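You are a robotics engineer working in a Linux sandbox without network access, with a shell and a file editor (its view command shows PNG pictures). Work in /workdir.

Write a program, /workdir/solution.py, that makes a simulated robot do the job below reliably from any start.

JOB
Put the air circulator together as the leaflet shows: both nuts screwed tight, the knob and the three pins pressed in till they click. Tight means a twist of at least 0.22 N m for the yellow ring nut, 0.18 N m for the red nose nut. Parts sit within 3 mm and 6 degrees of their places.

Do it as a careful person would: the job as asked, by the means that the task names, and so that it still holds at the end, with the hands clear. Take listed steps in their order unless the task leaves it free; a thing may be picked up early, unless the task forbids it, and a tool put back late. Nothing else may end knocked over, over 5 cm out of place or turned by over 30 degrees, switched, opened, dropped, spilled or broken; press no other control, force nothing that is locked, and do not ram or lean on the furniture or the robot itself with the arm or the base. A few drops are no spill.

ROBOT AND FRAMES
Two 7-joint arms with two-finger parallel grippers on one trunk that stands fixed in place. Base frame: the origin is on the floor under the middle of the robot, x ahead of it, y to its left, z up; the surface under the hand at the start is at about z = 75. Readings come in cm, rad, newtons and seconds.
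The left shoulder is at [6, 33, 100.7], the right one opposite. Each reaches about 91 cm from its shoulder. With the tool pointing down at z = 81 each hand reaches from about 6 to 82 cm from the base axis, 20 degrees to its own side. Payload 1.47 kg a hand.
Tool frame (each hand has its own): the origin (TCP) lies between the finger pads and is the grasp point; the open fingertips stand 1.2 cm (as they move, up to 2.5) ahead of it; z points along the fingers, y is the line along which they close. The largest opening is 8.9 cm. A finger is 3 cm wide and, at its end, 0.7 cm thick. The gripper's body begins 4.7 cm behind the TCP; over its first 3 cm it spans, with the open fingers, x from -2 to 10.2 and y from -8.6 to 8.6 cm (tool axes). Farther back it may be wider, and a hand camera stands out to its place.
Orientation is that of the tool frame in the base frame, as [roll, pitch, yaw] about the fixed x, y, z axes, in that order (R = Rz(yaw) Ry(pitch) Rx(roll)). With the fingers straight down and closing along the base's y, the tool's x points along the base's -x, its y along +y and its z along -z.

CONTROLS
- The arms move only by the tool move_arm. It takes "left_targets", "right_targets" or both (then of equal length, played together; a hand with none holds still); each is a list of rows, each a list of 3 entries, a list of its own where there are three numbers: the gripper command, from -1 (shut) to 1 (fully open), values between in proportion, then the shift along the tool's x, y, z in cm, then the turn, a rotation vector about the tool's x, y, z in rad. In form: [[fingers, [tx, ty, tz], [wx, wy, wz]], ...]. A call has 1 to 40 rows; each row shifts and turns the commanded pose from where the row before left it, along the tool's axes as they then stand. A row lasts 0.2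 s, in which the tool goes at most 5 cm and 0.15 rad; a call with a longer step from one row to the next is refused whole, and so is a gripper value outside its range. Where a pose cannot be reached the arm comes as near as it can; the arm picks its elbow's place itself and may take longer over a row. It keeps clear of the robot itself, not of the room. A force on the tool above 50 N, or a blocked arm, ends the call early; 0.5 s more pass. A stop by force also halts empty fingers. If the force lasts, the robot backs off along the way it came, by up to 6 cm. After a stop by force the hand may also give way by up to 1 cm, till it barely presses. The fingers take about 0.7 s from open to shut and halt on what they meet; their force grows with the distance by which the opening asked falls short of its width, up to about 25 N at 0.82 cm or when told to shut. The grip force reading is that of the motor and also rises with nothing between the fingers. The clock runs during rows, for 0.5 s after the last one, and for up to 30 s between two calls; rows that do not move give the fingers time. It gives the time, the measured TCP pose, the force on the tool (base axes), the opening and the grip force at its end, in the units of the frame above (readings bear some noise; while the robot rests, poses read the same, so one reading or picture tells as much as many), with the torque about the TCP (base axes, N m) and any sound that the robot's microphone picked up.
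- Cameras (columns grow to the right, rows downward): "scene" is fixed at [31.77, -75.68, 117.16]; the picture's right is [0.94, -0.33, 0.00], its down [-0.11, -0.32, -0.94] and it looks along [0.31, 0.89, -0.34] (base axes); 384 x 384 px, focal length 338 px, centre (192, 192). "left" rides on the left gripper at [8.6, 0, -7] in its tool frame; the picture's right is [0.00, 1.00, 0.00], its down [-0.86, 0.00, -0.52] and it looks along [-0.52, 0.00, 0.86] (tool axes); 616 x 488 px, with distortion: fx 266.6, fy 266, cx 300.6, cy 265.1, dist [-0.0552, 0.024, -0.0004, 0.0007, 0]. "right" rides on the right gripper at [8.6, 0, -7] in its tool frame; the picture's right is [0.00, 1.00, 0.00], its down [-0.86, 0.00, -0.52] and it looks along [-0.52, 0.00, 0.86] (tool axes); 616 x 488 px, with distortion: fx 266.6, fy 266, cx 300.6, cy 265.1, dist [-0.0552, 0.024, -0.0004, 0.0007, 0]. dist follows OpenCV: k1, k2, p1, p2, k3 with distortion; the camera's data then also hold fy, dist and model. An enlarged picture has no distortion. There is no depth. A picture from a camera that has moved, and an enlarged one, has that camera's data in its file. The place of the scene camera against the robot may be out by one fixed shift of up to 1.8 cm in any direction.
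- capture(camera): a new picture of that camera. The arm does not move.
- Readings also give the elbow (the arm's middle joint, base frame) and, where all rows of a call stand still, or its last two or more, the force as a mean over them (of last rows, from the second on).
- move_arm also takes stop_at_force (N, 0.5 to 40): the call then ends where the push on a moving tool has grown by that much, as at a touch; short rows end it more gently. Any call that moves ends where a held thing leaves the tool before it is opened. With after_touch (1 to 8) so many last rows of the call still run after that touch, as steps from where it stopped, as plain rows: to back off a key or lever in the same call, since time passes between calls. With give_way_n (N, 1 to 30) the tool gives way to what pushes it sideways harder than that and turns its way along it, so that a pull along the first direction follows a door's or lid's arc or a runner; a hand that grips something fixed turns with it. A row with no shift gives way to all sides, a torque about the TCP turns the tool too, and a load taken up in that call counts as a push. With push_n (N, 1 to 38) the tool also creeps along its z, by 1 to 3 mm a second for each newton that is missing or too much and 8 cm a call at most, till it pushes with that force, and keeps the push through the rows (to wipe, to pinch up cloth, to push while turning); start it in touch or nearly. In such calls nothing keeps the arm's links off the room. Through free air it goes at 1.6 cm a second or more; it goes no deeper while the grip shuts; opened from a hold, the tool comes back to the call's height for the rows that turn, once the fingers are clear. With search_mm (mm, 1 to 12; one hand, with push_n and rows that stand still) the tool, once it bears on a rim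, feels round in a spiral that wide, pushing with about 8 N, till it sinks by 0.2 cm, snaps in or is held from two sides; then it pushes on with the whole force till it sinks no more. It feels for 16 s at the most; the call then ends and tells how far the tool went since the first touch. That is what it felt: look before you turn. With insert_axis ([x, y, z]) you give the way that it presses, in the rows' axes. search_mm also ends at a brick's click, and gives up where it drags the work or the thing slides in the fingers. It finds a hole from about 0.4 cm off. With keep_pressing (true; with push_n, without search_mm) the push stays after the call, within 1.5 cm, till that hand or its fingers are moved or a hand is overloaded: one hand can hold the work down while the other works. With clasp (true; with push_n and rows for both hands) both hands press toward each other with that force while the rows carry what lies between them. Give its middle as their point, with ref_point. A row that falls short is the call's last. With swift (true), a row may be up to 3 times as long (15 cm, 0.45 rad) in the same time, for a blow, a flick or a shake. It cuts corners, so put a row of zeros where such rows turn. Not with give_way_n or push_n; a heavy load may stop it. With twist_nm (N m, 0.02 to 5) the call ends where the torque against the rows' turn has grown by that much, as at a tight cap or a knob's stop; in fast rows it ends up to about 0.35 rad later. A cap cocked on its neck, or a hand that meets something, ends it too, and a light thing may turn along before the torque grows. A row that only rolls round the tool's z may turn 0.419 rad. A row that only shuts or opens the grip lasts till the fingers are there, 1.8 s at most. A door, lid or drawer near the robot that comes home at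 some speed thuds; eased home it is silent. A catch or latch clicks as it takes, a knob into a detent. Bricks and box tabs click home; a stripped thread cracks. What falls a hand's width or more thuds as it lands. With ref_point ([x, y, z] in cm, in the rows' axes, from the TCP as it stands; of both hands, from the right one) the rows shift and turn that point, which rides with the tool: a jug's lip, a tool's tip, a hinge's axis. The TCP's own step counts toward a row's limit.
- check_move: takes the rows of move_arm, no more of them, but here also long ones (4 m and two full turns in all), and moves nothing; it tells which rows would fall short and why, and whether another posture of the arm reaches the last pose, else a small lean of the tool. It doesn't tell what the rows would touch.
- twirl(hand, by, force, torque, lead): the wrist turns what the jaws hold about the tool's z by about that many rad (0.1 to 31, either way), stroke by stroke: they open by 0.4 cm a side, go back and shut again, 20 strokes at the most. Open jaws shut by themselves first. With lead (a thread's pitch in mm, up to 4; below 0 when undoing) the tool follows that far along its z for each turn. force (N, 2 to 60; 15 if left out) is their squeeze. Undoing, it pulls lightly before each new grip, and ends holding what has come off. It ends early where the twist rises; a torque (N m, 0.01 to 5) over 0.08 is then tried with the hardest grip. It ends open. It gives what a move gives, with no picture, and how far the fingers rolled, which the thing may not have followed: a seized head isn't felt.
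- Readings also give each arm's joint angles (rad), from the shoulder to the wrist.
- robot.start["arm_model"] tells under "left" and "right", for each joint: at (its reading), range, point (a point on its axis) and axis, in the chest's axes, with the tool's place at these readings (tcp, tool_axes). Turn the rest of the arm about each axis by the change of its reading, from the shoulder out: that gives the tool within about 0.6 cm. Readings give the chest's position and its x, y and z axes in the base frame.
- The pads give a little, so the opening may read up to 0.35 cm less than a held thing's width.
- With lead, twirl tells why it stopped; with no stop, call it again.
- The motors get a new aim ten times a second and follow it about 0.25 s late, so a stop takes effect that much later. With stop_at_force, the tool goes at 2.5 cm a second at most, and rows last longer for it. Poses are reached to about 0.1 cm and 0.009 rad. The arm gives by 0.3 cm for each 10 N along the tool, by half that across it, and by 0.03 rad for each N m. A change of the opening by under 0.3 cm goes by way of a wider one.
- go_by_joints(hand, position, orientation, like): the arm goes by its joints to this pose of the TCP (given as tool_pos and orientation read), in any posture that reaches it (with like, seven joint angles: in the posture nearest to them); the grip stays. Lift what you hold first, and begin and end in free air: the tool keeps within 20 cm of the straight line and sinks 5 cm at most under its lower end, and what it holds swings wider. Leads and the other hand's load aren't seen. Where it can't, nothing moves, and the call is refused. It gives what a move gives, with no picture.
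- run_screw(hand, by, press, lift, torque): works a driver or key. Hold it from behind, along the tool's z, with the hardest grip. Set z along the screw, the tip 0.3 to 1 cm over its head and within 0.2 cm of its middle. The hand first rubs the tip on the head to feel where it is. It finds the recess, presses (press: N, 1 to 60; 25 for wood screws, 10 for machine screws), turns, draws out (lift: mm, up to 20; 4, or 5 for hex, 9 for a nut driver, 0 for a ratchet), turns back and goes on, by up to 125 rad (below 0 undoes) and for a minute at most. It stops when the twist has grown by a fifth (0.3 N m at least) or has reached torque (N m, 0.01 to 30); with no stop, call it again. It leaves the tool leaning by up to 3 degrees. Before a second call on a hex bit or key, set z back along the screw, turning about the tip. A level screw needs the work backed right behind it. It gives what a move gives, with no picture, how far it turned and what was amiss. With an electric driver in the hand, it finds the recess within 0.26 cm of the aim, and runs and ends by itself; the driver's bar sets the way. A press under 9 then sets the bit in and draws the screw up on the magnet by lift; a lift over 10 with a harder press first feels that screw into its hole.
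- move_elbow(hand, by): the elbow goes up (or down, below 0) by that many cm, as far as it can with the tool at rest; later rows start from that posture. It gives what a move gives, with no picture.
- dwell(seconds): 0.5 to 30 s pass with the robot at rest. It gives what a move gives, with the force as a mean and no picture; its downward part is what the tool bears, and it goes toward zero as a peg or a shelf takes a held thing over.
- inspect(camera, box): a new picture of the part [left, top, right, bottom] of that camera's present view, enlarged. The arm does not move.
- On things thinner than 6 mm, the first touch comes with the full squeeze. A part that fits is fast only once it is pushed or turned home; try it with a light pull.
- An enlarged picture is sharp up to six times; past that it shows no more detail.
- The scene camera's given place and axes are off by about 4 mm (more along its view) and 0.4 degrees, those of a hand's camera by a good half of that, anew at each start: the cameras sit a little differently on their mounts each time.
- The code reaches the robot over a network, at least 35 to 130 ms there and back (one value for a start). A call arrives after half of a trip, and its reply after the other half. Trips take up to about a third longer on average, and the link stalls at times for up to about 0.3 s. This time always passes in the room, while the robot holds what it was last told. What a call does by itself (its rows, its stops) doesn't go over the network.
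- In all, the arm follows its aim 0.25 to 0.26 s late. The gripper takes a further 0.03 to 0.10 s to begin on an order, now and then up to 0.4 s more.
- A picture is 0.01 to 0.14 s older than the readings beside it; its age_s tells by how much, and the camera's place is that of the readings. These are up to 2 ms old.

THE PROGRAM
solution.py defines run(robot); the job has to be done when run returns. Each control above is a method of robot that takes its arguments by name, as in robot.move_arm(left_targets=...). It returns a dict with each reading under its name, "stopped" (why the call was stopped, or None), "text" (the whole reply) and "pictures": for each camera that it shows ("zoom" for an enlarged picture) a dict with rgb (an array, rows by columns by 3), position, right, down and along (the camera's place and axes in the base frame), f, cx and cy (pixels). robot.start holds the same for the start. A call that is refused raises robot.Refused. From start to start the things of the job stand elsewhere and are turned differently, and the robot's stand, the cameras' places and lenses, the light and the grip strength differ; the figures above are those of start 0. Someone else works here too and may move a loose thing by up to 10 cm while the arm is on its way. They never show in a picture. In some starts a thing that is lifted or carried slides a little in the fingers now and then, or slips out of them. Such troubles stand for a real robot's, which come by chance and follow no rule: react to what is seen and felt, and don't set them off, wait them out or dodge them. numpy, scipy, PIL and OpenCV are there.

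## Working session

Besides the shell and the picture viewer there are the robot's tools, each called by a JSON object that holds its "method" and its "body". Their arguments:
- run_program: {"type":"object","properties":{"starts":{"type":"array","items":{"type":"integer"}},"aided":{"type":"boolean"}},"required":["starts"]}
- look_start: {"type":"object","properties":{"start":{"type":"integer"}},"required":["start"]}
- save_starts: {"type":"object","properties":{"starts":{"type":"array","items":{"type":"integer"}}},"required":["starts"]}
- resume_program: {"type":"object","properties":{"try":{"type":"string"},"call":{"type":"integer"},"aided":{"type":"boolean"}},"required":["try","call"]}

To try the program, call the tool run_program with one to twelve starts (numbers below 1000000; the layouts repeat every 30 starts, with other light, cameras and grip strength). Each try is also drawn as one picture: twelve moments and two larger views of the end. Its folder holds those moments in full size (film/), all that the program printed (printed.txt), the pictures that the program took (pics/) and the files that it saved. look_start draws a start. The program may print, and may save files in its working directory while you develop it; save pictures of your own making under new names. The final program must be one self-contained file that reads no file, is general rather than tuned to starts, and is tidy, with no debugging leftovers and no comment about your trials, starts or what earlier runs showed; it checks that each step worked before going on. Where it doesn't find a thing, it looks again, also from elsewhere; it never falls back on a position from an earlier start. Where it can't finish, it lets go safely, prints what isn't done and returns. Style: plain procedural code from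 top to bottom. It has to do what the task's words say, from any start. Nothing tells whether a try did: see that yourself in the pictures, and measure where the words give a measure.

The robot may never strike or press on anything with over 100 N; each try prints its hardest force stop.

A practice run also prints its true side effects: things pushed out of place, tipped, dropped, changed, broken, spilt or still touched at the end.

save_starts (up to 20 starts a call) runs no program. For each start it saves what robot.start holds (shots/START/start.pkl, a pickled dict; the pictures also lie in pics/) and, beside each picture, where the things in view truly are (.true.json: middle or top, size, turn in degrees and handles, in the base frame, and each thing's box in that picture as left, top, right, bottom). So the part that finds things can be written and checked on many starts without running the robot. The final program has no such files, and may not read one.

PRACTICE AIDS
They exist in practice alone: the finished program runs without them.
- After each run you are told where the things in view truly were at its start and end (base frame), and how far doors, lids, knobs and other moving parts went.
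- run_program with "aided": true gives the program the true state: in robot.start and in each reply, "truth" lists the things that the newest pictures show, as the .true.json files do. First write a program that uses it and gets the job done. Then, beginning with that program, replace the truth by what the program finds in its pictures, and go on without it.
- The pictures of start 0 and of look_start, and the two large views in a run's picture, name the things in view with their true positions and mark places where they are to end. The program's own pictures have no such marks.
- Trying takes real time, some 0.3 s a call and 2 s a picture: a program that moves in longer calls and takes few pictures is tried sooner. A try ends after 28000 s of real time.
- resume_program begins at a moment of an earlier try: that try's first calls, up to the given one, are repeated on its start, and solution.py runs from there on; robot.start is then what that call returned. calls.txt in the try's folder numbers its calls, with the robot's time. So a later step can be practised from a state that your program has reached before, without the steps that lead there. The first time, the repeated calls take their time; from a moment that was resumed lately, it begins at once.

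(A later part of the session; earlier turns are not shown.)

{"method": "run_program", "body": {"starts": [2,3,4,8,9,11,14,18], "aided": true}}

```text
start 2: the program ran to its end; ended at 976 s after 337 calls; force stops 0; side effects: none; picture: runs/022_start2/film.png
truly, at the start (base frame, cm): air circulator base middle [69.6, 11.0, 83.6], turned -90.0 degrees; white rear guard middle [77.5, 41.0, 78.2], turned -90.0 degrees; blue impeller middle [60.8, 30.0, 77.4], turned -90.0 degrees; black front guard middle [76.6, -22.3, 78.6], turned 85.0 degrees; grey speed knob middle [52.3, -4.2, 76.8], turned -34.0 degrees; yellow ring nut middle [59.9, 43.2, 76.6], turned 6.0 degrees; red nose nut middle [62.6, -4.5, 76.9], turned 103.0 degrees; orange push pin middle [51.8, 1.3, 77.2], turned 11.0 degrees; orange push pin middle [51.4, 11.1, 77.2], turned -116.0 degrees; orange push pin middle [60.1, -30.9, 77.2], turned 37.0 degrees; green work board middle [69.0, 11.0, 76.0], turned -90.0 degrees
truly, at the end (base frame, cm): air circulator base middle [67.6, 11.3, 83.6], turned -90.0 degrees; white rear guard middle [71.1, 11.3, 87.2], turned -90.0 degrees; blue impeller middle [70.3, 11.2, 88.6], turned -105.0 degrees; black front guard middle [69.5, 10.3, 91.8], turned 150.0 degrees; grey speed knob middle [57.8, 11.2, 78.8], turned -34.0 degrees; yellow ring nut middle [70.0, 11.3, 85.9], turned -59.0 degrees; red nose nut middle [70.0, 11.3, 91.1], turned 63.0 degrees; orange push pin middle [65.0, 20.0, 90.0], turned -133.0 degrees; orange push pin middle [65.0, 2.5, 90.0], turned -7.0 degrees; base tier left door middle [64.2, 58.0, 87.1], turned to 0.0 degrees (shut 0.0, open 150.0); base tier front snap bead middle [75.1, 58.2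, 96.7], slid to 0.0 (shut 0.0, open 0.4); base tier left side panel middle [51.9, 78.3, 87.2], turned to 90.0 degrees (shut 0.0, open 90.0)
truly, parts that move: base tier left door turns from 0 (shut) to 150 (open) degrees: 0 at the start, 0 to 0 on the way, 0 at the end; base tier left side panel turns from 0 (shut) to 90 (open) degrees: 90 at the start, 90 to 90 on the way, 90 at the end; base tier door frame turns from 0 (shut) to 90 (open) degrees: 90 at the start, 90 to 90 on the way, 90 at the end; base tier front snap bead slides from 0 (shut) to 4 (open) mm: 0 at the start, 0 to 0 on the way, 0 at the end; base tier right door turns from 0 (shut) to 150 (open) degrees: 0 at the start, 0 to 0 on the way, 0 at the end
The air circulator is assembled.

start 3: the program ran to its end; ended at 980 s after 333 calls; force stops 0; side effects: none; picture: runs/022_start3/film.png
truly, at the start (base frame, cm): air circulator base middle [64.6, 1.0, 83.6], turned -90.0 degrees; white rear guard middle [72.5, 31.0, 78.2], turned -90.0 degrees; blue impeller middle [55.8, 20.0, 77.4], turned -90.0 degrees; black front guard middle [78.2, -36.1, 78.6], turned -107.0 degrees; grey speed knob middle [47.4, -1.9, 76.8], turned 144.0 degrees; yellow ring nut middle [50.4, 40.2, 76.6], turned 165.0 degrees; red nose nut middle [50.2, -21.4, 76.9], turned -122.0 degrees; orange push pin middle [61.2, -15.1, 77.2], turned 15.0 degrees; orange push pin middle [61.6, -41.2, 77.2], turned -156.0 degrees; orange push pin middle [51.3, -34.7, 77.2], turned -128.0 degrees
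truly, at the end (base frame, cm): air circulator base middle [63.3, 1.1, 83.6], turned -90.0 degrees; white rear guard middle [66.7, 1.1, 87.2], turned -90.0 degrees; blue impeller middle [66.1, 1.1, 88.6], turned -99.0 degrees; black front guard middle [66.8, 1.1, 91.8], turned -90.0 degrees; grey speed knob middle [53.5, 1.1, 78.8], turned 160.0 degrees; yellow ring nut middle [65.7, 1.1, 85.9], turned -162.0 degrees; red nose nut middle [65.7, 1.1, 91.1], turned -105.0 degrees; orange push pin middle [60.7, 9.8, 90.0], turned -61.0 degrees; orange push pin middle [60.7, -7.6, 90.1], turned -77.0 degrees; base tier left snap bead middle [47.6, 68.1, 96.7], slid to 0.0 (shut 0.0, open 0.4); base tier left door middle [60.3, 48.2, 87.1], turned to 0.0 degrees (shut 0.0, open 150.0); base tier left side panel middle [47.4, 68.1, 87.2], turned to 90.0 degrees (shut 0.0, open 90.0); base tier front snap bead middle [71.2, 48.6, 96.7], slid to 0.0 (shut 0.0, open 0.4); base tier door frame middle [71.2, 48.4, 84.6], turned to 90.0 degrees (shut 0.0, open 90.0)
truly, parts that move: base tier left door turns from 0 (shut) to 150 (open) degrees: 0 at the start, 0 to 0 on the way, 0 at the end; base tier left side panel turns from 0 (shut) to 90 (open) degrees: 90 at the start, 90 to 90 on the way, 90 at the end; base tier front snap bead slides from 0 (shut) to 4 (open) mm: 0 at the start, 0 to 0 on the way, 0 at the end; base tier door frame turns from 0 (shut) to 90 (open) degrees: 90 at the start, 90 to 90 on the way, 90 at the end; base tier right door turns from 0 (shut) to 150 (open) degrees: 0 at the start, 0 to 0 on the way, 0 at the end; base tier left snap bead slides from 0 (shut) to 4 (open) mm: 0 at the start, 0 to 0 on the way, 0 at the end
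The air circulator is assembled.

start 4: the program ran to its end; ended at 1223 s after 404 calls; force stops 0; side effects: none; picture: runs/022_start4/film.png
truly, at the start (base frame, cm): air circulator base middle [69.6, 11.0, 83.6], turned -90.0 degrees; white rear guard middle [77.5, 41.0, 78.2], turned -90.0 degrees; blue impeller middle [60.8, 30.0, 77.4], turned -90.0 degrees; black front guard middle [80.2, -27.1, 78.6], turned 150.0 degrees; grey speed knob middle [54.0, -18.1, 76.8], turned 45.0 degrees; yellow ring nut middle [58.1, 50.7, 76.6], turned -78.0 degrees; red nose nut middle [50.8, -2.6, 76.9], turned 84.0 degrees; orange push pin middle [62.2, -34.0, 76.3], turned 66.0 degrees; orange push pin middle [62.6, -20.8, 77.2], turned -25.0 degrees; orange push pin middle [51.3, -8.4, 77.2], turned -110.0 degrees
truly, at the end (base frame, cm): air circulator base middle [67.5, 11.2, 83.6], turned -89.0 degrees; white rear guard middle [70.9, 11.2, 87.2], turned -90.0 degrees; blue impeller middle [70.2, 11.1, 88.6], turned -104.0 degrees; black front guard middle [69.3, 10.3, 91.8], turned 150.0 degrees; grey speed knob middle [57.7, 11.0, 78.8], turned 91.0 degrees; yellow ring nut middle [69.9, 11.2, 85.9], turned -51.0 degrees; red nose nut middle [69.9, 11.2, 91.1], turned 104.0 degrees; orange push pin middle [64.8, 2.4, 90.0], turned 111.0 degrees; orange push pin middle [64.7, 19.9, 90.0], turned -125.0 degrees; base tier left door middle [63.6, 58.7, 87.1], turned to 0.0 degrees (shut 0.0, open 150.0); base tier front snap bead middle [74.5, 58.9, 96.7], slid to 0.0 (shut 0.0, open 0.4); base tier left side panel middle [51.0, 78.8, 87.2], turned to 90.0 degrees (shut 0.0, open 90.0)
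truly, parts that move: base tier left door turns from 0 (shut) to 150 (open) degrees: 0 at the start, 0 to 0 on the way, 0 at the end; base tier front snap bead slides from 0 (shut) to 4 (open) mm: 0 at the start, 0 to 0 on the way, 0 at the end; base tier left side panel turns from 0 (shut) to 90 (open) degrees: 90 at the start, 90 to 90 on the way, 90 at the end; base tier door frame turns from 0 (shut) to 90 (open) degrees: 90 at the start, 90 to 90 on the way, 90 at the end; base tier right door turns from 0 (shut) to 150 (open) degrees: 0 at the start, 0 to 0 on the way, 0 at the end
===== rear  ok L+15 x3
The air circulator is assembled.

start 8: the program ran to its end; ended at 1023 s after 339 calls; force stops 0; side effects: none; picture: runs/022_start8/film.png
truly, at the start (base frame, cm): air circulator base middle [69.6, 11.0, 83.6], turned -90.0 degrees; white rear guard middle [77.5, 41.0, 78.2], turned -90.0 degrees; blue impeller middle [60.8, 30.0, 77.4], turned -90.0 degrees; black front guard middle [83.5, -23.1, 78.6], turned -81.0 degrees; grey speed knob middle [64.8, -28.1, 76.8], turned -179.0 degrees; yellow ring nut middle [57.2, 47.9, 76.6], turned 26.0 degrees; red nose nut middle [52.6, 15.3, 76.9], turned 123.0 degrees; orange push pin middle [54.0, -5.7, 77.2], turned 79.0 degrees; orange push pin middle [54.2, 3.2, 77.2], turned -170.0 degrees; orange push pin middle [65.2, -2.4, 77.2], turned 20.0 degrees; green work board middle [69.0, 11.0, 76.0], turned -90.0 degrees
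truly, at the end (base frame, cm): air circulator base middle [67.6, 11.0, 83.6], turned -90.0 degrees; white rear guard middle [69.5, 10.2, 87.2], turned 150.0 degrees; blue impeller middle [70.3, 10.9, 88.6], turned -105.0 degrees; black front guard middle [71.0, 11.2, 91.8], turned -90.0 degrees; grey speed knob middle [57.8, 10.9, 78.8], turned -133.0 degrees; yellow ring nut middle [70.0, 11.0, 85.9], turned -105.0 degrees; red nose nut middle [70.0, 11.0, 91.1], turned 157.0 degrees; orange push pin middle [64.9, 19.8, 90.0], turned 175.0 degrees; orange push pin middle [65.0, 2.3, 90.0], turned 66.0 degrees; base tier left door middle [65.0, 57.6, 87.1], turned to 0.0 degrees (shut 0.0, open 150.0); base tier front snap bead middle [75.9, 57.9, 96.7], slid to 0.0 (shut 0.0, open 0.4); base tier left side panel middle [52.4, 77.7, 87.2], turned to 90.0 degrees (shut 0.0, open 90.0)
truly, parts that move: base tier left door turns from 0 (shut) to 150 (open) degrees: 0 at the start, 0 to 0 on the way, 0 at the end; base tier front snap bead slides from 0 (shut) to 4 (open) mm: 0 at the start, 0 to 0 on the way, 0 at the end; base tier left side panel turns from 0 (shut) to 90 (open) degrees: 90 at the start, 90 to 90 on the way, 90 at the end; base tier door frame turns from 0 (shut) to 90 (open) degrees: 90 at the start, 90 to 90 on the way, 90 at the end; base tier right door turns from 0 (shut) to 150 (open) degrees: 0 at the start, 0 to 0 on the way, 0 at the end
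===== rear  ok L+0 x2
The air circulator is assembled.

start 9: the program ran to its end; ended at 1010 s after 411 calls; force stops 0; side effects: none; picture: runs/022_start9/film.png
truly, at the start (base frame, cm): air circulator base middle [59.3, 15.7, 83.6], turned -90.0 degrees; white rear guard middle [67.4, 45.7, 78.2], turned -90.0 degrees; blue impeller middle [50.7, 34.8, 77.4], turned -90.0 degrees; black front guard middle [63.3, -21.2, 78.6], turned 88.0 degrees; grey speed knob middle [44.3, -5.3, 76.8], turned 99.0 degrees; yellow ring nut middle [52.2, 54.1, 76.6], turned 61.0 degrees; red nose nut middle [48.3, -26.2, 76.9], turned 123.0 degrees; orange push pin middle [44.0, -25.1, 77.2], turned -72.0 degrees; orange push pin middle [45.5, -18.2, 77.2], turned 83.0 degrees; orange push pin middle [61.9, -4.4, 77.2], turned 64.0 degrees; green work board middle [58.7, 15.7, 76.0], turned -90.0 degrees
truly, at the end (base frame, cm): air circulator base middle [59.3, 15.7, 83.6], turned -90.0 degrees; white rear guard middle [61.3, 14.8, 87.2], turned 149.0 degrees; blue impeller middle [62.0, 15.6, 88.6], turned -111.0 degrees; black front guard middle [63.3, -21.2, 78.6], turned 88.0 degrees; grey speed knob middle [49.5, 15.8, 78.8], turned 101.0 degrees; yellow ring nut middle [61.7, 15.7, 85.9], turned 72.0 degrees; red nose nut middle [48.3, -26.2, 76.9], turned 123.0 degrees; orange push pin middle [44.0, -25.1, 77.2], turned -72.0 degrees; orange push pin middle [45.5, -18.2, 77.2], turned 83.0 degrees; orange push pin middle [61.9, -4.4, 77.2], turned 64.0 degrees; base tier left door middle [53.8, 62.8, 87.1], turned to 0.0 degrees (shut 0.0, open 150.0); base tier front snap bead middle [64.7, 63.2, 96.7], slid to 0.0 (shut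 0.0, open 0.4); base tier door frame middle [64.7, 63.0, 84.6], turned to 90.0 degrees (shut 0.0, open 90.0)
truly, parts that move: base tier left door turns from 0 (shut) to 150 (open) degrees: 0 at the start, 0 to 0 on the way, 0 at the end; base tier door frame turns from 0 (shut) to 90 (open) degrees: 90 at the start, 90 to 90 on the way, 90 at the end; base tier right door turns from 0 (shut) to 150 (open) degrees: 0 at the start, 0 to 0 on the way, 0 at the end; base tier front snap bead slides from 0 (shut) to 4 (open) mm: 0 at the start, 0 to 0 on the way, 0 at the end; base tier left side panel turns from 0 (shut) to 90 (open) degrees: 90 at the start, 90 to 90 on the way, 90 at the end
===== rear  ok L+0 x4
===== nose  FAILED L+22 x7
Not fitted: nose nut, front guard, pin, pin, pin

start 11: the program ran to its end; ended at 1004 s after 340 calls; force stops 0; side effects: none; picture: runs/022_start11/film.png
truly, at the start (base frame, cm): air circulator base middle [69.6, 6.0, 83.6], turned -90.0 degrees; white rear guard middle [77.5, 36.0, 78.2], turned -90.0 degrees; blue impeller middle [57.6, 25.9, 77.4], turned -92.0 degrees; black front guard middle [75.5, -21.8, 78.6], turned -74.0 degrees; grey speed knob middle [54.7, -24.9, 76.8], turned 8.0 degrees; yellow ring nut middle [58.6, 44.6, 76.6], turned 164.0 degrees; red nose nut middle [50.7, -10.5, 76.9], turned 67.0 degrees; orange push pin middle [50.9, -36.1, 77.2], turned 111.0 degrees; orange push pin middle [54.4, -41.0, 76.3], turned -30.0 degrees; orange push pin middle [62.7, -38.9, 76.3], turned -39.0 degrees
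truly, at the end (base frame, cm): air circulator base middle [65.5, 5.9, 83.6], turned -90.0 degrees; white rear guard middle [69.0, 5.9, 87.2], turned -89.0 degrees; blue impeller middle [68.3, 5.9, 88.6], turned -98.0 degrees; black front guard middle [69.0, 5.9, 91.8], turned -89.0 degrees; grey speed knob middle [55.7, 5.8, 78.8], turned 55.0 degrees; yellow ring nut middle [67.9, 5.9, 85.9], turned 78.0 degrees; red nose nut middle [67.9, 5.9, 91.1], turned 69.0 degrees; orange push pin middle [62.8, 14.5, 90.0], turned 110.0 degrees; orange push pin middle [78.1, 6.0, 90.0], turned 44.0 degrees; orange push pin middle [63.0, -3.0, 90.0], turned 5.0 degrees; base tier left door middle [66.3, 52.9, 87.1], turned to 0.0 degrees (shut 0.0, open 150.0); base tier left side panel middle [53.7, 73.0, 87.2], turned to 90.0 degrees (shut 0.0, open 90.0); base tier front snap bead middle [77.2, 53.1, 96.7], slid to 0.0 (shut 0.0, open 0.4)
truly, parts that move: base tier left door turns from 0 (shut) to 150 (open) degrees: 0 at the start, 0 to 0 on the way, 0 at the end; base tier left side panel turns from 0 (shut) to 90 (open) degrees: 90 at the start, 90 to 90 on the way, 90 at the end; base tier door frame turns from 0 (shut) to 90 (open) degrees: 90 at the start, 90 to 90 on the way, 90 at the end; base tier front snap bead slides from 0 (shut) to 4 (open) mm: 0 at the start, 0 to 0 on the way, 0 at the end; base tier right door turns from 0 (shut) to 150 (open) degrees: 0 at the start, 0 to 0 on the way, 0 at the end
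The air circulator is assembled.

start 14: the program ran to its end; ended at 543 s after 267 calls; force stops 0; side effects: none; picture: runs/022_start14/film.png
truly, at the start (base frame, cm): air circulator base middle [63.6, 11.0, 83.6], turned -90.0 degrees; white rear guard middle [71.4, 41.0, 78.2], turned -90.0 degrees; blue impeller middle [54.8, 29.9, 77.4], turned -90.0 degrees; black front guard middle [71.7, -19.0, 78.6], turned -90.0 degrees; grey speed knob middle [51.5, -34.8, 75.9], turned -171.0 degrees; yellow ring nut middle [50.6, 41.9, 76.6], turned 140.0 degrees; red nose nut middle [57.1, -11.7, 76.9], turned 23.0 degrees; orange push pin middle [54.5, -29.7, 77.2], turned 143.0 degrees; orange push pin middle [47.6, 7.1, 77.2], turned 13.0 degrees; orange push pin middle [62.4, -2.6, 77.2], turned -79.0 degrees; green work board middle [63.0, 11.0, 76.0], turned -90.0 degrees
truly, at the end (base frame, cm): air circulator base middle [63.6, 11.0, 83.6], turned -90.0 degrees; white rear guard middle [71.4, 41.0, 78.2], turned -90.0 degrees; blue impeller middle [54.8, 29.9, 77.4], turned -90.0 degrees; black front guard middle [71.7, -19.0, 78.6], turned -90.0 degrees; grey speed knob middle [56.1, 11.2, 79.2], turned 101.0 degrees; yellow ring nut middle [50.6, 41.9, 76.6], turned 140.0 degrees; red nose nut middle [57.1, -11.7, 76.9], turned 23.0 degrees; orange push pin middle [54.5, -29.7, 77.2], turned 143.0 degrees; orange push pin middle [47.6, 7.1, 77.2], turned 13.0 degrees; orange push pin middle [62.4, -2.5, 77.2], turned -79.0 degrees; base tier left door middle [59.6, 58.8, 87.1], turned to 0.0 degrees (shut 0.0, open 150.0); base tier front snap bead middle [70.5, 59.2, 96.7], slid to 0.0 (shut 0.0, open 0.4); base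 tier left side panel middle [46.9, 78.8, 87.2], turned to 90.0 degrees (shut 0.0, open 90.0)
truly, parts that move: base tier left door turns from 0 (shut) to 150 (open) degrees: 0 at the start, 0 to 0 on the way, 0 at the end; base tier front snap bead slides from 0 (shut) to 4 (open) mm: 0 at the start, 0 to 0 on the way, 0 at the end; base tier left side panel turns from 0 (shut) to 90 (open) degrees: 90 at the start, 90 to 90 on the way, 90 at the end; base tier door frame turns from 0 (shut) to 90 (open) degrees: 90 at the start, 90 to 90 on the way, 90 at the end; base tier right door turns from 0 (shut) to 150 (open) degrees: 0 at the start, 0 to 0 on the way, 0 at the end
===== knob FAILED L+0 x3
Not fitted: knob, rear guard, ring nut, impeller, nose nut, front guard, pin, pin, pin

start 18: the program ran to its end; ended at 943 s after 322 calls; force stops 0; side effects: none; picture: runs/022_start18/film.png
truly, at the start (base frame, cm): air circulator base middle [64.6, 1.0, 83.6], turned -90.0 degrees; white rear guard middle [72.5, 31.0, 78.2], turned -90.0 degrees; blue impeller middle [53.4, 37.8, 77.4], turned -94.0 degrees; black front guard middle [72.5, -29.0, 78.6], turned -90.0 degrees; grey speed knob middle [48.5, -18.2, 76.8], turned -146.0 degrees; yellow ring nut middle [68.3, 15.5, 76.6], turned 88.0 degrees; red nose nut middle [48.7, 8.8, 76.9], turned -8.0 degrees; orange push pin middle [51.0, -23.6, 77.2], turned -165.0 degrees; orange push pin middle [46.4, -39.7, 77.2], turned 72.0 degrees; orange push pin middle [59.4, -25.7, 77.2], turned 39.0 degrees; green work board middle [64.0, 1.0, 76.0], turned -90.0 degrees; base tier left door middle [58.6, 48.7, 87.1], turned to 0.0 degrees (shut 0.0, open 150.0)
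truly, at the end (base frame, cm): air circulator base middle [63.5, 1.2, 83.6], turned -90.0 degrees; white rear guard middle [66.9, 1.2, 87.2], turned -90.0 degrees; blue impeller middle [66.0, 1.0, 88.6], turned -150.0 degrees; black front guard middle [66.9, 1.1, 91.8], turned -90.0 degrees; grey speed knob middle [53.7, 1.2, 78.8], turned -160.0 degrees; yellow ring nut middle [65.9, 1.2, 85.9], turned -55.0 degrees; red nose nut middle [65.9, 1.2, 91.1], turned 24.0 degrees; orange push pin middle [60.8, 9.9, 90.0], turned -166.0 degrees; orange push pin middle [60.9, -7.6, 90.0], turned 147.0 degrees; base tier left snap bead middle [46.2, 68.8, 96.7], slid to 0.0 (shut 0.0, open 0.4); base tier left door middle [58.6, 48.7, 87.1], turned to 0.0 degrees (shut 0.0, open 150.0); base tier left side panel middle [46.0, 68.8, 87.2], turned to 90.0 degrees (shut 0.0, open 90.0); base tier front snap bead middle [69.5, 48.9, 96.7], slid to 0.0 (shut 0.0, open 0.4); base tier door frame middle [69.5, 48.7, 84.6], turned to 90.0 degrees (shut 0.0, open 90.0)
truly, parts that move: base tier left door turns from 0 (shut) to 150 (open) degrees: 0 at the start, 0 to 0 on the way, 0 at the end; base tier left side panel turns from 0 (shut) to 90 (open) degrees: 90 at the start, 90 to 90 on the way, 90 at the end; base tier door frame turns from 0 (shut) to 90 (open) degrees: 90 at the start, 90 to 90 on the way, 90 at the end; base tier right door turns from 0 (shut) to 150 (open) degrees: 0 at the start, 0 to 0 on the way, 0 at the end; base tier front snap bead slides from 0 (shut) to 4 (open) mm: 0 at the start, 0 to 0 on the way, 0 at the end; base tier left snap bead slides from 0 (shut) to 4 (open) mm: 0 at the start, 0 to 0 on the way, 0 at the end
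The air circulator is assembled.
```

```bash
cd /workdir; c() { sed -E 's/J[-0-9.,]+ //; s/moved \[[^]]*\] //; s/it sank and bears again, or is held from two sides/SANK/' | grep -v "chart" | cut -c1-190; }; dev/lg 022_start14 | c | sed -n '4,42p'
```

```text
 18 33.1 ===== knob 0
 25 49.0 fit#2 measure_part knob score 0.72 [51.47 -34.79 75.06] tilt 1.0 yaw 0.0 | err [-0.02 0.01 0.06] yaw -81 tilt 0
 25 49.0 plan knob R+0 grip [-0. -0.9 3.11] roll -1.5>0.0 stretch 38>59
 27 53.9 fit#3 pick_up knob score 0.64 [51.43 -34.81 75.01] tilt 0.0 yaw 0.0 | err [-0.07 -0.01 0.01] yaw -81 tilt 0
 31 60.1 < pick_up [-0.99 0. 3.2]
 32 66.5 < insert False
 32 66.5 > set_down right knob [-0.99 0. 3.2] [51. -2. 75.9]
 34 70.8 < set_down None
 43 89.0 fit#4 track_fan base score 0.66 [65.98 11.02 75.9] tilt 0.0 yaw 0.2 | err [-0.02 0.02 -0.] yaw 0 tilt 0
 43 89.0 fit#5 inspect_seat knob score 0.05 [53.81 10.93 78.18] tilt 0.4 yaw 0.2 | err [6.8 -2.37 2.28] yaw 221 tilt 180
 43 89.0 < inspect_seat (None, False)
 50 104.6 fit#6 measure_part knob score 0.67 [47.02 13.37 76.18] tilt 0.1 yaw 0.0 | err [0.02 0.07 0.28] yaw 221 tilt 180
 50 104.6 plan knob L+0 grip [0. 0. 3.11] roll 0.2>-0.4 stretch 38>45
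 52 109.5 fit#7 pick_up knob score 0.40 [46.94 13.47 75.91] tilt 0.0 yaw 0.0 | err [-0.06 0.17 0.01] yaw 221 tilt 180
 56 115.3 < pick_up [-0.01 0. 3.12]
 58 117.5 fit#8 measure_in_hand knob score 0.52 [54.02 10.99 80.85] tilt 0.7 yaw 135.5 | err [0.01 0.09 0.15] yaw 193 tilt 179
 63 122.4 move_ l 6 stop=3 [53.82 10.85 82.09] F [-0.7 0.1 0.1] w 2.62 STOP3: TOUCH
 64 139.6 move_ l 5 push=24 sear=4 [53.95 10.88 81.98] F [-1.9 -0.7 7.] w 2.52 the left went: [0.08, 0.07, -0.07]
 67 141.9 fit#9 measure_in_hand knob score 0.55 [54. 10.84 80.96] tilt 1.4 yaw 135.1 | err [-0.01 0.06 0.26] yaw 201 tilt 178
 69 144.5 move_ l 6 stop=3 [53.76 10.97 82.03] F [0. -0.4 1.] w 2.52 STOP3: TOUCH
 70 161.6 move_ l 5 push=24 sear=4 [53.83 10.99 81.98] F [0.2 -0.2 8.] w 2.52 the left went: [0.08, 0.01, 0.0]
 73 164.0 fit#10 measure_in_hand knob score 0.54 [53.97 10.83 80.88] tilt 1.8 yaw 135.3 | err [0.05 0.05 0.38] yaw 201 tilt 177
 77 168.1 move_ l 6 stop=3 [53.9 10.72 82.01] F [0.5 0.6 0.3] w 2.52 STOP3: TOUCH
 78 185.2 move_ l 5 push=24 sear=4 [53.9 10.67 81.97] F [-1.7 -3.3 7.2] w 2.52 the left went: [-0.01, -0.03, 0.0]
 79 186.8 < insert False
 79 186.8 > set_down left knob [-0.01 0. 3.12] [51.25 -2. 75.9]
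 81 189.1 fit#11 measure_in_hand knob score 0.56 [51.49 -2.2 79.21] tilt 1.5 yaw 135.1 | err [-0.04 0.11 0.21] yaw 201 tilt 178
 84 193.0 move_ l 5 stop=2 [51.25 -2.03 78.99] F [0. 0. 0.5] w 2.52 STOP3: TOUCH
 86 197.0 < set_down None
 92 204.0 fit#12 track_fan base score 0.63 [66.04 11.06 75.87] tilt 0.0 yaw 0.2 | err [0.04 0.06 -0.03] yaw 0 tilt 0
 92 204.0 fit#13 inspect_seat knob score 0.01 [53.85 11.02 77.97] tilt 0.6 yaw 0.2 | err [2.56 13.13 2.07] yaw 202 tilt 180
 92 204.0 < inspect_seat (None, False)
 99 220.0 fit#14 measure_part knob score 0.65 [51.17 -1.95 76.16] tilt 0.3 yaw -0.0 | err [-0.12 0.15 0.26] yaw 202 tilt 180
 99 220.0 plan knob L+0 grip [0.35 -0.35 3.11] roll -0.1>-0.3 stretch 50>46
 103 232.2 fit#15 pick_up knob score 0.41 [51.21 -1.96 75.91] tilt 0.0 yaw -0.0 | err [-0.09 0.14 0.01] yaw 202 tilt 180
 107 237.9 < pick_up [-0.49 0. 3.18]
 109 240.1 fit#16 measure_in_hand knob score 0.13 [53.94 11.07 80.68] tilt 0.4 yaw 135.4 | err [-1.96 -0.33 2.98] yaw 192 tilt 85
 109 240.1 fit#17 measure_in_hand knob score 0.31 [55.28 10.03 80.02] tilt 1.9 yaw 135.4 | err [-0.6 -1.39 2.32] yaw 192 tilt 85
 109 240.1 < insert False
```

```bash
cd /workdir && c() { sed -E 's/J[-0-9.,]+ //; s/moved \[[^]]*\] //; s/it sank and bears again, or is held from two sides/SANK/' | grep -v "chart" | cut -c1-190; }; dev/lg 022_start9 | c | sed -n '/===== rear guard/,/===== ring nut/p'; dev/lg 022_start9 | c | sed -n '/===== nose nut/,$p' | head -22
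```

```text
 49 89.8 ===== rear guard 0
 57 110.3 fit#7 measure_part rear guard score 0.84 [66.39 45.72 75.85] tilt 0.3 yaw -0.5 | err [0.1 0.03 -0.05] yaw 0 tilt 0
 57 110.3 plan rear guard L+0 grip [4.41 -7.64 5.78] roll 0.4>-1.2 stretch 58>45
 59 119.9 fit#8 pick_up rear guard score 0.76 [66.42 45.55 75.89] tilt 0.1 yaw -0.5 | err [0.13 -0.15 -0.01] yaw 0 tilt 0
 63 125.3 < pick_up [0.05 -8.82 5.85]
 65 131.5 fit#9 measure_in_hand rear guard score 0.61 [61.73 15.77 92.9] tilt 0.9 yaw -120.8 | err [-0.2 0.12 0.1] yaw 239 tilt 1
 69 137.8 move_ l 7 stop=3 [53. 15.92 92.01] F [0.5 0.4 -1.] w 0.37 STOP4: TOUCH
 72 142.7 fit#10 measure_in_hand rear guard score 0.64 [61.71 15.72 93.14] tilt 0.2 yaw -120.7 | err [-0.17 0.08 -0.06] yaw 239 tilt 0
 74 147.4 move_ l 7 stop=3 [53.03 15.84 92.08] F [0. 0.1 1.] w 0.37 STOP4: TOUCH
 77 152.3 fit#11 measure_in_hand rear guard score 0.60 [61.7 15.68 93.17] tilt 0.2 yaw -120.7 | err [-0.16 0.15 -0.03] yaw 239 tilt 0
 84 160.8 move_ l 7 stop=3 [53.06 15.99 92.12] F [0.2 -0.6 -0.4] w 0.32 STOP4: TOUCH
 85 165.0 < insert False
 85 165.0 > set_down left rear guard [0.05 -8.82 5.85] [68.75 46.25 75.9]
 87 169.6 fit#12 measure_in_hand rear guard score 0.61 [68.65 46.22 78.61] tilt 0.9 yaw -30.6 | err [0. -0.11 0.11] yaw -31 tilt 1
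 89 172.8 move_ l 6 stop=2 [68.89 37.46 81.78] F [-0.3 0.2 -0.9] w 0.32 STOP4: TOUCH
 91 176.5 < set_down None
 95 185.3 fit#13 inspect_seat rear guard score 0.10 [61.77 15.74 84.92] tilt 0.7 yaw -0.3 | err [-7.19 -30.58 9.02] yaw -30 tilt 0
 99 194.0 fit#14 track_fan base score 0.55 [61.65 15.68 75.79] tilt 0.0 yaw -0.4 | err [-0.05 -0.02 -0.11] yaw 0 tilt 0
 99 194.0 < inspect_seat (None, False)
 107 211.9 fit#15 measure_part rear guard score 0.82 [68.91 46.2 75.82] tilt 0.5 yaw -30.2 | err [-0.02 -0.14 -0.08] yaw -30 tilt 0
 107 211.9 plan rear guard L+0 grip [4.41 -7.64 5.78] roll -0.1>-1.2 stretch 56>45
 109 220.2 fit#16 pick_up rear guard score 0.77 [68.97 46.15 75.89] tilt 0.0 yaw -30.2 | err [0.02 -0.2 -0.01] yaw -30 tilt 0
 113 225.8 < pick_up [0.16 -8.82 5.88]
 115 230.5 fit#17 measure_in_hand rear guard score 0.62 [61.28 16. 92.97] tilt 1.0 yaw -121.0 | err [-0.17 0.12 0.07] yaw 239 tilt 1
 118 236.2 move_ l 7 stop=3 [52.87 15.82 91.96] F [0.4 1. -0.6] w 0.36 STOP5: TOUCH
 121 241.1 fit#18 measure_in_hand rear guard score 0.64 [61.64 15.66 93.14] tilt 0.2 yaw -120.8 | err [-0.13 0.11 -0.06] yaw 239 tilt 0
 126 248.2 move_ l 7 stop=3 [52.97 15.88 91.97] F [0.2 0.5 -0.2] w 0.36 STOP5: TOUCH
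 129 253.1 fit#19 measure_in_hand rear guard score 0.63 [61.62 15.58 92.97] tilt 0.3 yaw -120.7 | err [-0.13 0.14 -0.03] yaw 239 tilt 0
 131 257.9 move_ l 7 stop=3 [52.86 15.69 91.99] F [-0.3 -0.3 -0.3] w 0.36 STOP4: TOUCH
 132 262.0 < insert False
 132 262.0 > set_down left rear guard [0.16 -8.82 5.88] [68.75 46.25 75.9]
 134 267.1 fit#20 measure_in_hand rear guard score 0.63 [68.71 46.13 78.78] tilt 1.5 yaw -30.6 | err [0.01 -0.11 0.18] yaw -31 tilt 1
 137 271.8 move_ l 6 stop=2 [68.59 37.51 81.7] F [-0.3 -0.2 0.3] w 0.36 STOP4: TOUCH
 139 275.5 < set_down None
 143 283.5 fit#21 inspect_seat rear guard score 0.11 [61.64 15.79 85.06] tilt 0.7 yaw 0.4 | err [-7.13 -30.57 9.16] yaw -30 tilt 0
 147 290.4 fit#22 track_fan base score 0.55 [61.66 15.68 75.82] tilt 0.0 yaw -1.0 | err [-0.04 -0.02 -0.08] yaw 0 tilt 0
 147 290.4 < inspect_seat (None, False)
 154 302.7 fit#23 measure_part rear guard score 0.82 [68.72 46.22 75.83] tilt 0.4 yaw -30.6 | err [-0.02 -0.13 -0.07] yaw -30 tilt 0
 154 302.7 plan rear guard L+0 grip [4.15 -7.79 5.78] roll -0.1>-1.2 stretch 55>45
 156 310.6 fit#24 pick_up rear guard score 0.75 [68.74 46.21 75.89] tilt 0.0 yaw -30.6 | err [-0.01 -0.14 -0.01] yaw -30 tilt 0
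 160 315.9 < pick_up [0.41 -8.82 5.74]
 162 320.5 fit#25 measure_in_hand rear guard score 0.49 [61.35 16.07 92.73] tilt 0.7 yaw -121.2 | err [-0.22 0.13 0.13] yaw 237 tilt 1
 168 328.1 move_ l 7 stop=3 [52.98 16.03 91.87] F [-0.1 -0.1 -0.6] w 0.29 STOP4: TOUCH
 171 333.0 fit#26 measure_in_hand rear guard score 0.50 [61.7 15.73 93.07] tilt 0.5 yaw -121.1 | err [-0.2 0.09 -0.03] yaw 237 tilt 0
 179 342.2 move_ l 7 stop=3 [52.92 15.96 91.83] F [-1.2 0.8 0.4] w 0.29 STOP4: TOUCH
 182 347.1 fit#27 measure_in_hand rear guard score 0.50 [61.65 15.64 92.96] tilt 0.3 yaw -120.9 | err [-0.23 0.12 0.06] yaw 237 tilt 0
 185 352.5 move_ l 7 stop=3 [53.07 16. 91.91] F [-1.7 0.6 0.6] w 0.29 STOP4: TOUCH
 186 356.7 < insert False
 186 356.7 > set_down left rear guard [0.41 -8.82 5.74] [68.75 46.25 75.9]
 188 362.1 fit#28 measure_in_hand rear guard score 0.50 [68.53 46.06 78.72] tilt 0.8 yaw -30.5 | err [-0.02 -0.12 0.12] yaw -33 tilt 1
 190 365.2 move_ l 6 stop=2 [68.52 37.46 81.57] F [-0.4 1. 0.] w 0.29 STOP4: TOUCH
 192 368.9 < set_down None
 196 376.9 fit#29 inspect_seat rear guard score 0.11 [61.67 15.8 85.04] tilt 0.2 yaw -1.1 | err [-7. -30.58 9.14] yaw -32 tilt 0
 200 385.6 fit#30 track_fan base score 0.67 [61.77 15.65 75.75] tilt 0.0 yaw -0.4 | err [0.07 -0.05 -0.15] yaw 0 tilt 0
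 200 385.6 < inspect_seat (None, False)
 207 398.1 fit#31 measure_part rear guard score 0.82 [68.65 46.19 75.82] tilt 0.5 yaw -32.2 | err [-0. -0.18 -0.08] yaw -32 tilt 0
 207 398.1 plan rear guard L+0 grip [4.15 -7.79 5.78] roll -0.1>-1.2 stretch 55>45
 209 407.9 fit#32 pick_up rear guard score 0.80 [68.68 46.2 75.89] tilt 0.1 yaw -32.2 | err [0.01 -0.18 -0.01] yaw -32 tilt 0
 214 414.1 < pick_up [0.27 -8.82 5.72]
 216 418.2 fit#33 measure_in_hand rear guard score 0.56 [61.48 15.75 92.84] tilt 0.5 yaw -119.7 | err [-0.15 0.1 0.04] yaw 240 tilt 1
 219 423.7 move_ l 7 stop=3 [53.02 15.88 91.99] F [-0.2 0.1 -0.5] w 0.37 STOP4: TOUCH
 222 428.6 fit#34 measure_in_hand rear guard score 0.60 [61.72 15.73 93.17] tilt 0.2 yaw -120.1 | err [-0.14 0.19 -0.03] yaw 240 tilt 1
 225 434.2 move_ l 7 stop=3 [53.34 15.7 92.12] F [-0.3 0.2 0.6] w 0.23 STOP4: TOUCH
 227 439.1 < insert False
 227 439.1 > set_down left rear guard [0.27 -8.82 5.72] [68.75 46.25 75.9]
 229 443.0 < set_down None
 233 451.8 fit#35 inspect_seat rear guard score 0.80 [61.74 15.68 84.8] tilt 0.3 yaw -0.8 | err [-0.01 -0.06 -0.1] yaw 239 tilt 0
 233 451.8 < inspect_seat ([61.74 15.68 84.8], True)
 233 451.8 ===== rear ok L+0 x4
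 233 451.8 ===== ring nut 0
 300 750.9 ===== nose nut 0
 308 768.5 fit#47 measure_part nose nut score 0.79 [48.28 -26.2 75.91] tilt 0.7 yaw 0.0 | err [-0.01 -0. 0.01] yaw 213 tilt 0
 308 768.5 plan nose nut L+22 grip [0.07 -0.07 3.48] roll 0.2>0.0 stretch 57>44
 311 779.0 fit#48 pick_up nose nut score 0.67 [48.13 -26.14 75.89] tilt 0.1 yaw 0.0 | err [-0.17 0.06 -0.01] yaw 213 tilt 0
 313 782.2 move_ l 8 stop=5 [48.13 -26.19 79.82] F [-0.5 -0.3 0.6] w 4.67 STOP8: TOUCH
 315 785.3 < pick_up None
 323 804.4 fit#49 measure_part nose nut score 0.75 [48.22 -26.17 75.82] tilt 0.5 yaw -0.0 | err [-0.08 0.04 -0.08] yaw 213 tilt 0
 323 804.4 plan nose nut L+22 grip [0.07 -0.07 3.48] roll 0.2>0.0 stretch 57>44
 327 817.3 fit#50 pick_up nose nut score 0.65 [48.13 -26.16 75.89] tilt 0.1 yaw -0.0 | err [-0.17 0.04 -0.01] yaw 213 tilt 0
 329 820.6 move_ l 8 stop=5 [48.15 -26.09 79.83] F [-0.1 -0.6 0.] w 4.68 STOP8: TOUCH
 331 823.7 < pick_up None
 339 840.9 fit#51 measure_part nose nut score 0.77 [48.25 -26.18 75.82] tilt 0.4 yaw -0.0 | err [-0.05 0.03 -0.08] yaw 213 tilt 0
 339 840.9 plan nose nut L+22 grip [0.07 -0.07 3.48] roll 0.2>0.0 stretch 57>44
 343 856.3 fit#52 pick_up nose nut score 0.67 [48.1 -26.15 75.89] tilt 0.1 yaw -0.0 | err [-0.2 0.05 -0.01] yaw 213 tilt 0
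 345 859.6 move_ l 7 stop=5 [48.06 -26.21 79.83] F [0.5 0.2 0.6] w 4.71 STOP7: TOUCH
 347 862.7 < pick_up None
 355 879.6 fit#53 measure_part nose nut score 0.79 [48.26 -26.2 75.9] tilt 0.8 yaw 0.0 | err [-0.03 -0.01 0.] yaw 213 tilt 0
 355 879.6 plan nose nut L+15 grip [0.32 -0.32 3.4] roll 0.2>0.0 stretch 60>48
 358 889.7 fit#54 pick_up nose nut score 0.66 [48.11 -26.14 75.9] tilt 0.1 yaw 0.0 | err [-0.19 0.06 -0.] yaw 213 tilt 0
 361 893.8 move_ l 8 stop=5 [48.44 -26.45 79.74] F [-0.1 0.3 0.5] w 4.68 STOP8: TOUCH
 363 896.9 < pick_up None
 371 915.9 fit#55 measure_part nose nut score 0.74 [48.24 -26.19 75.83] tilt 0.6 yaw -0.0 | err [-0.07 0.02 -0.07] yaw 213 tilt 0
```

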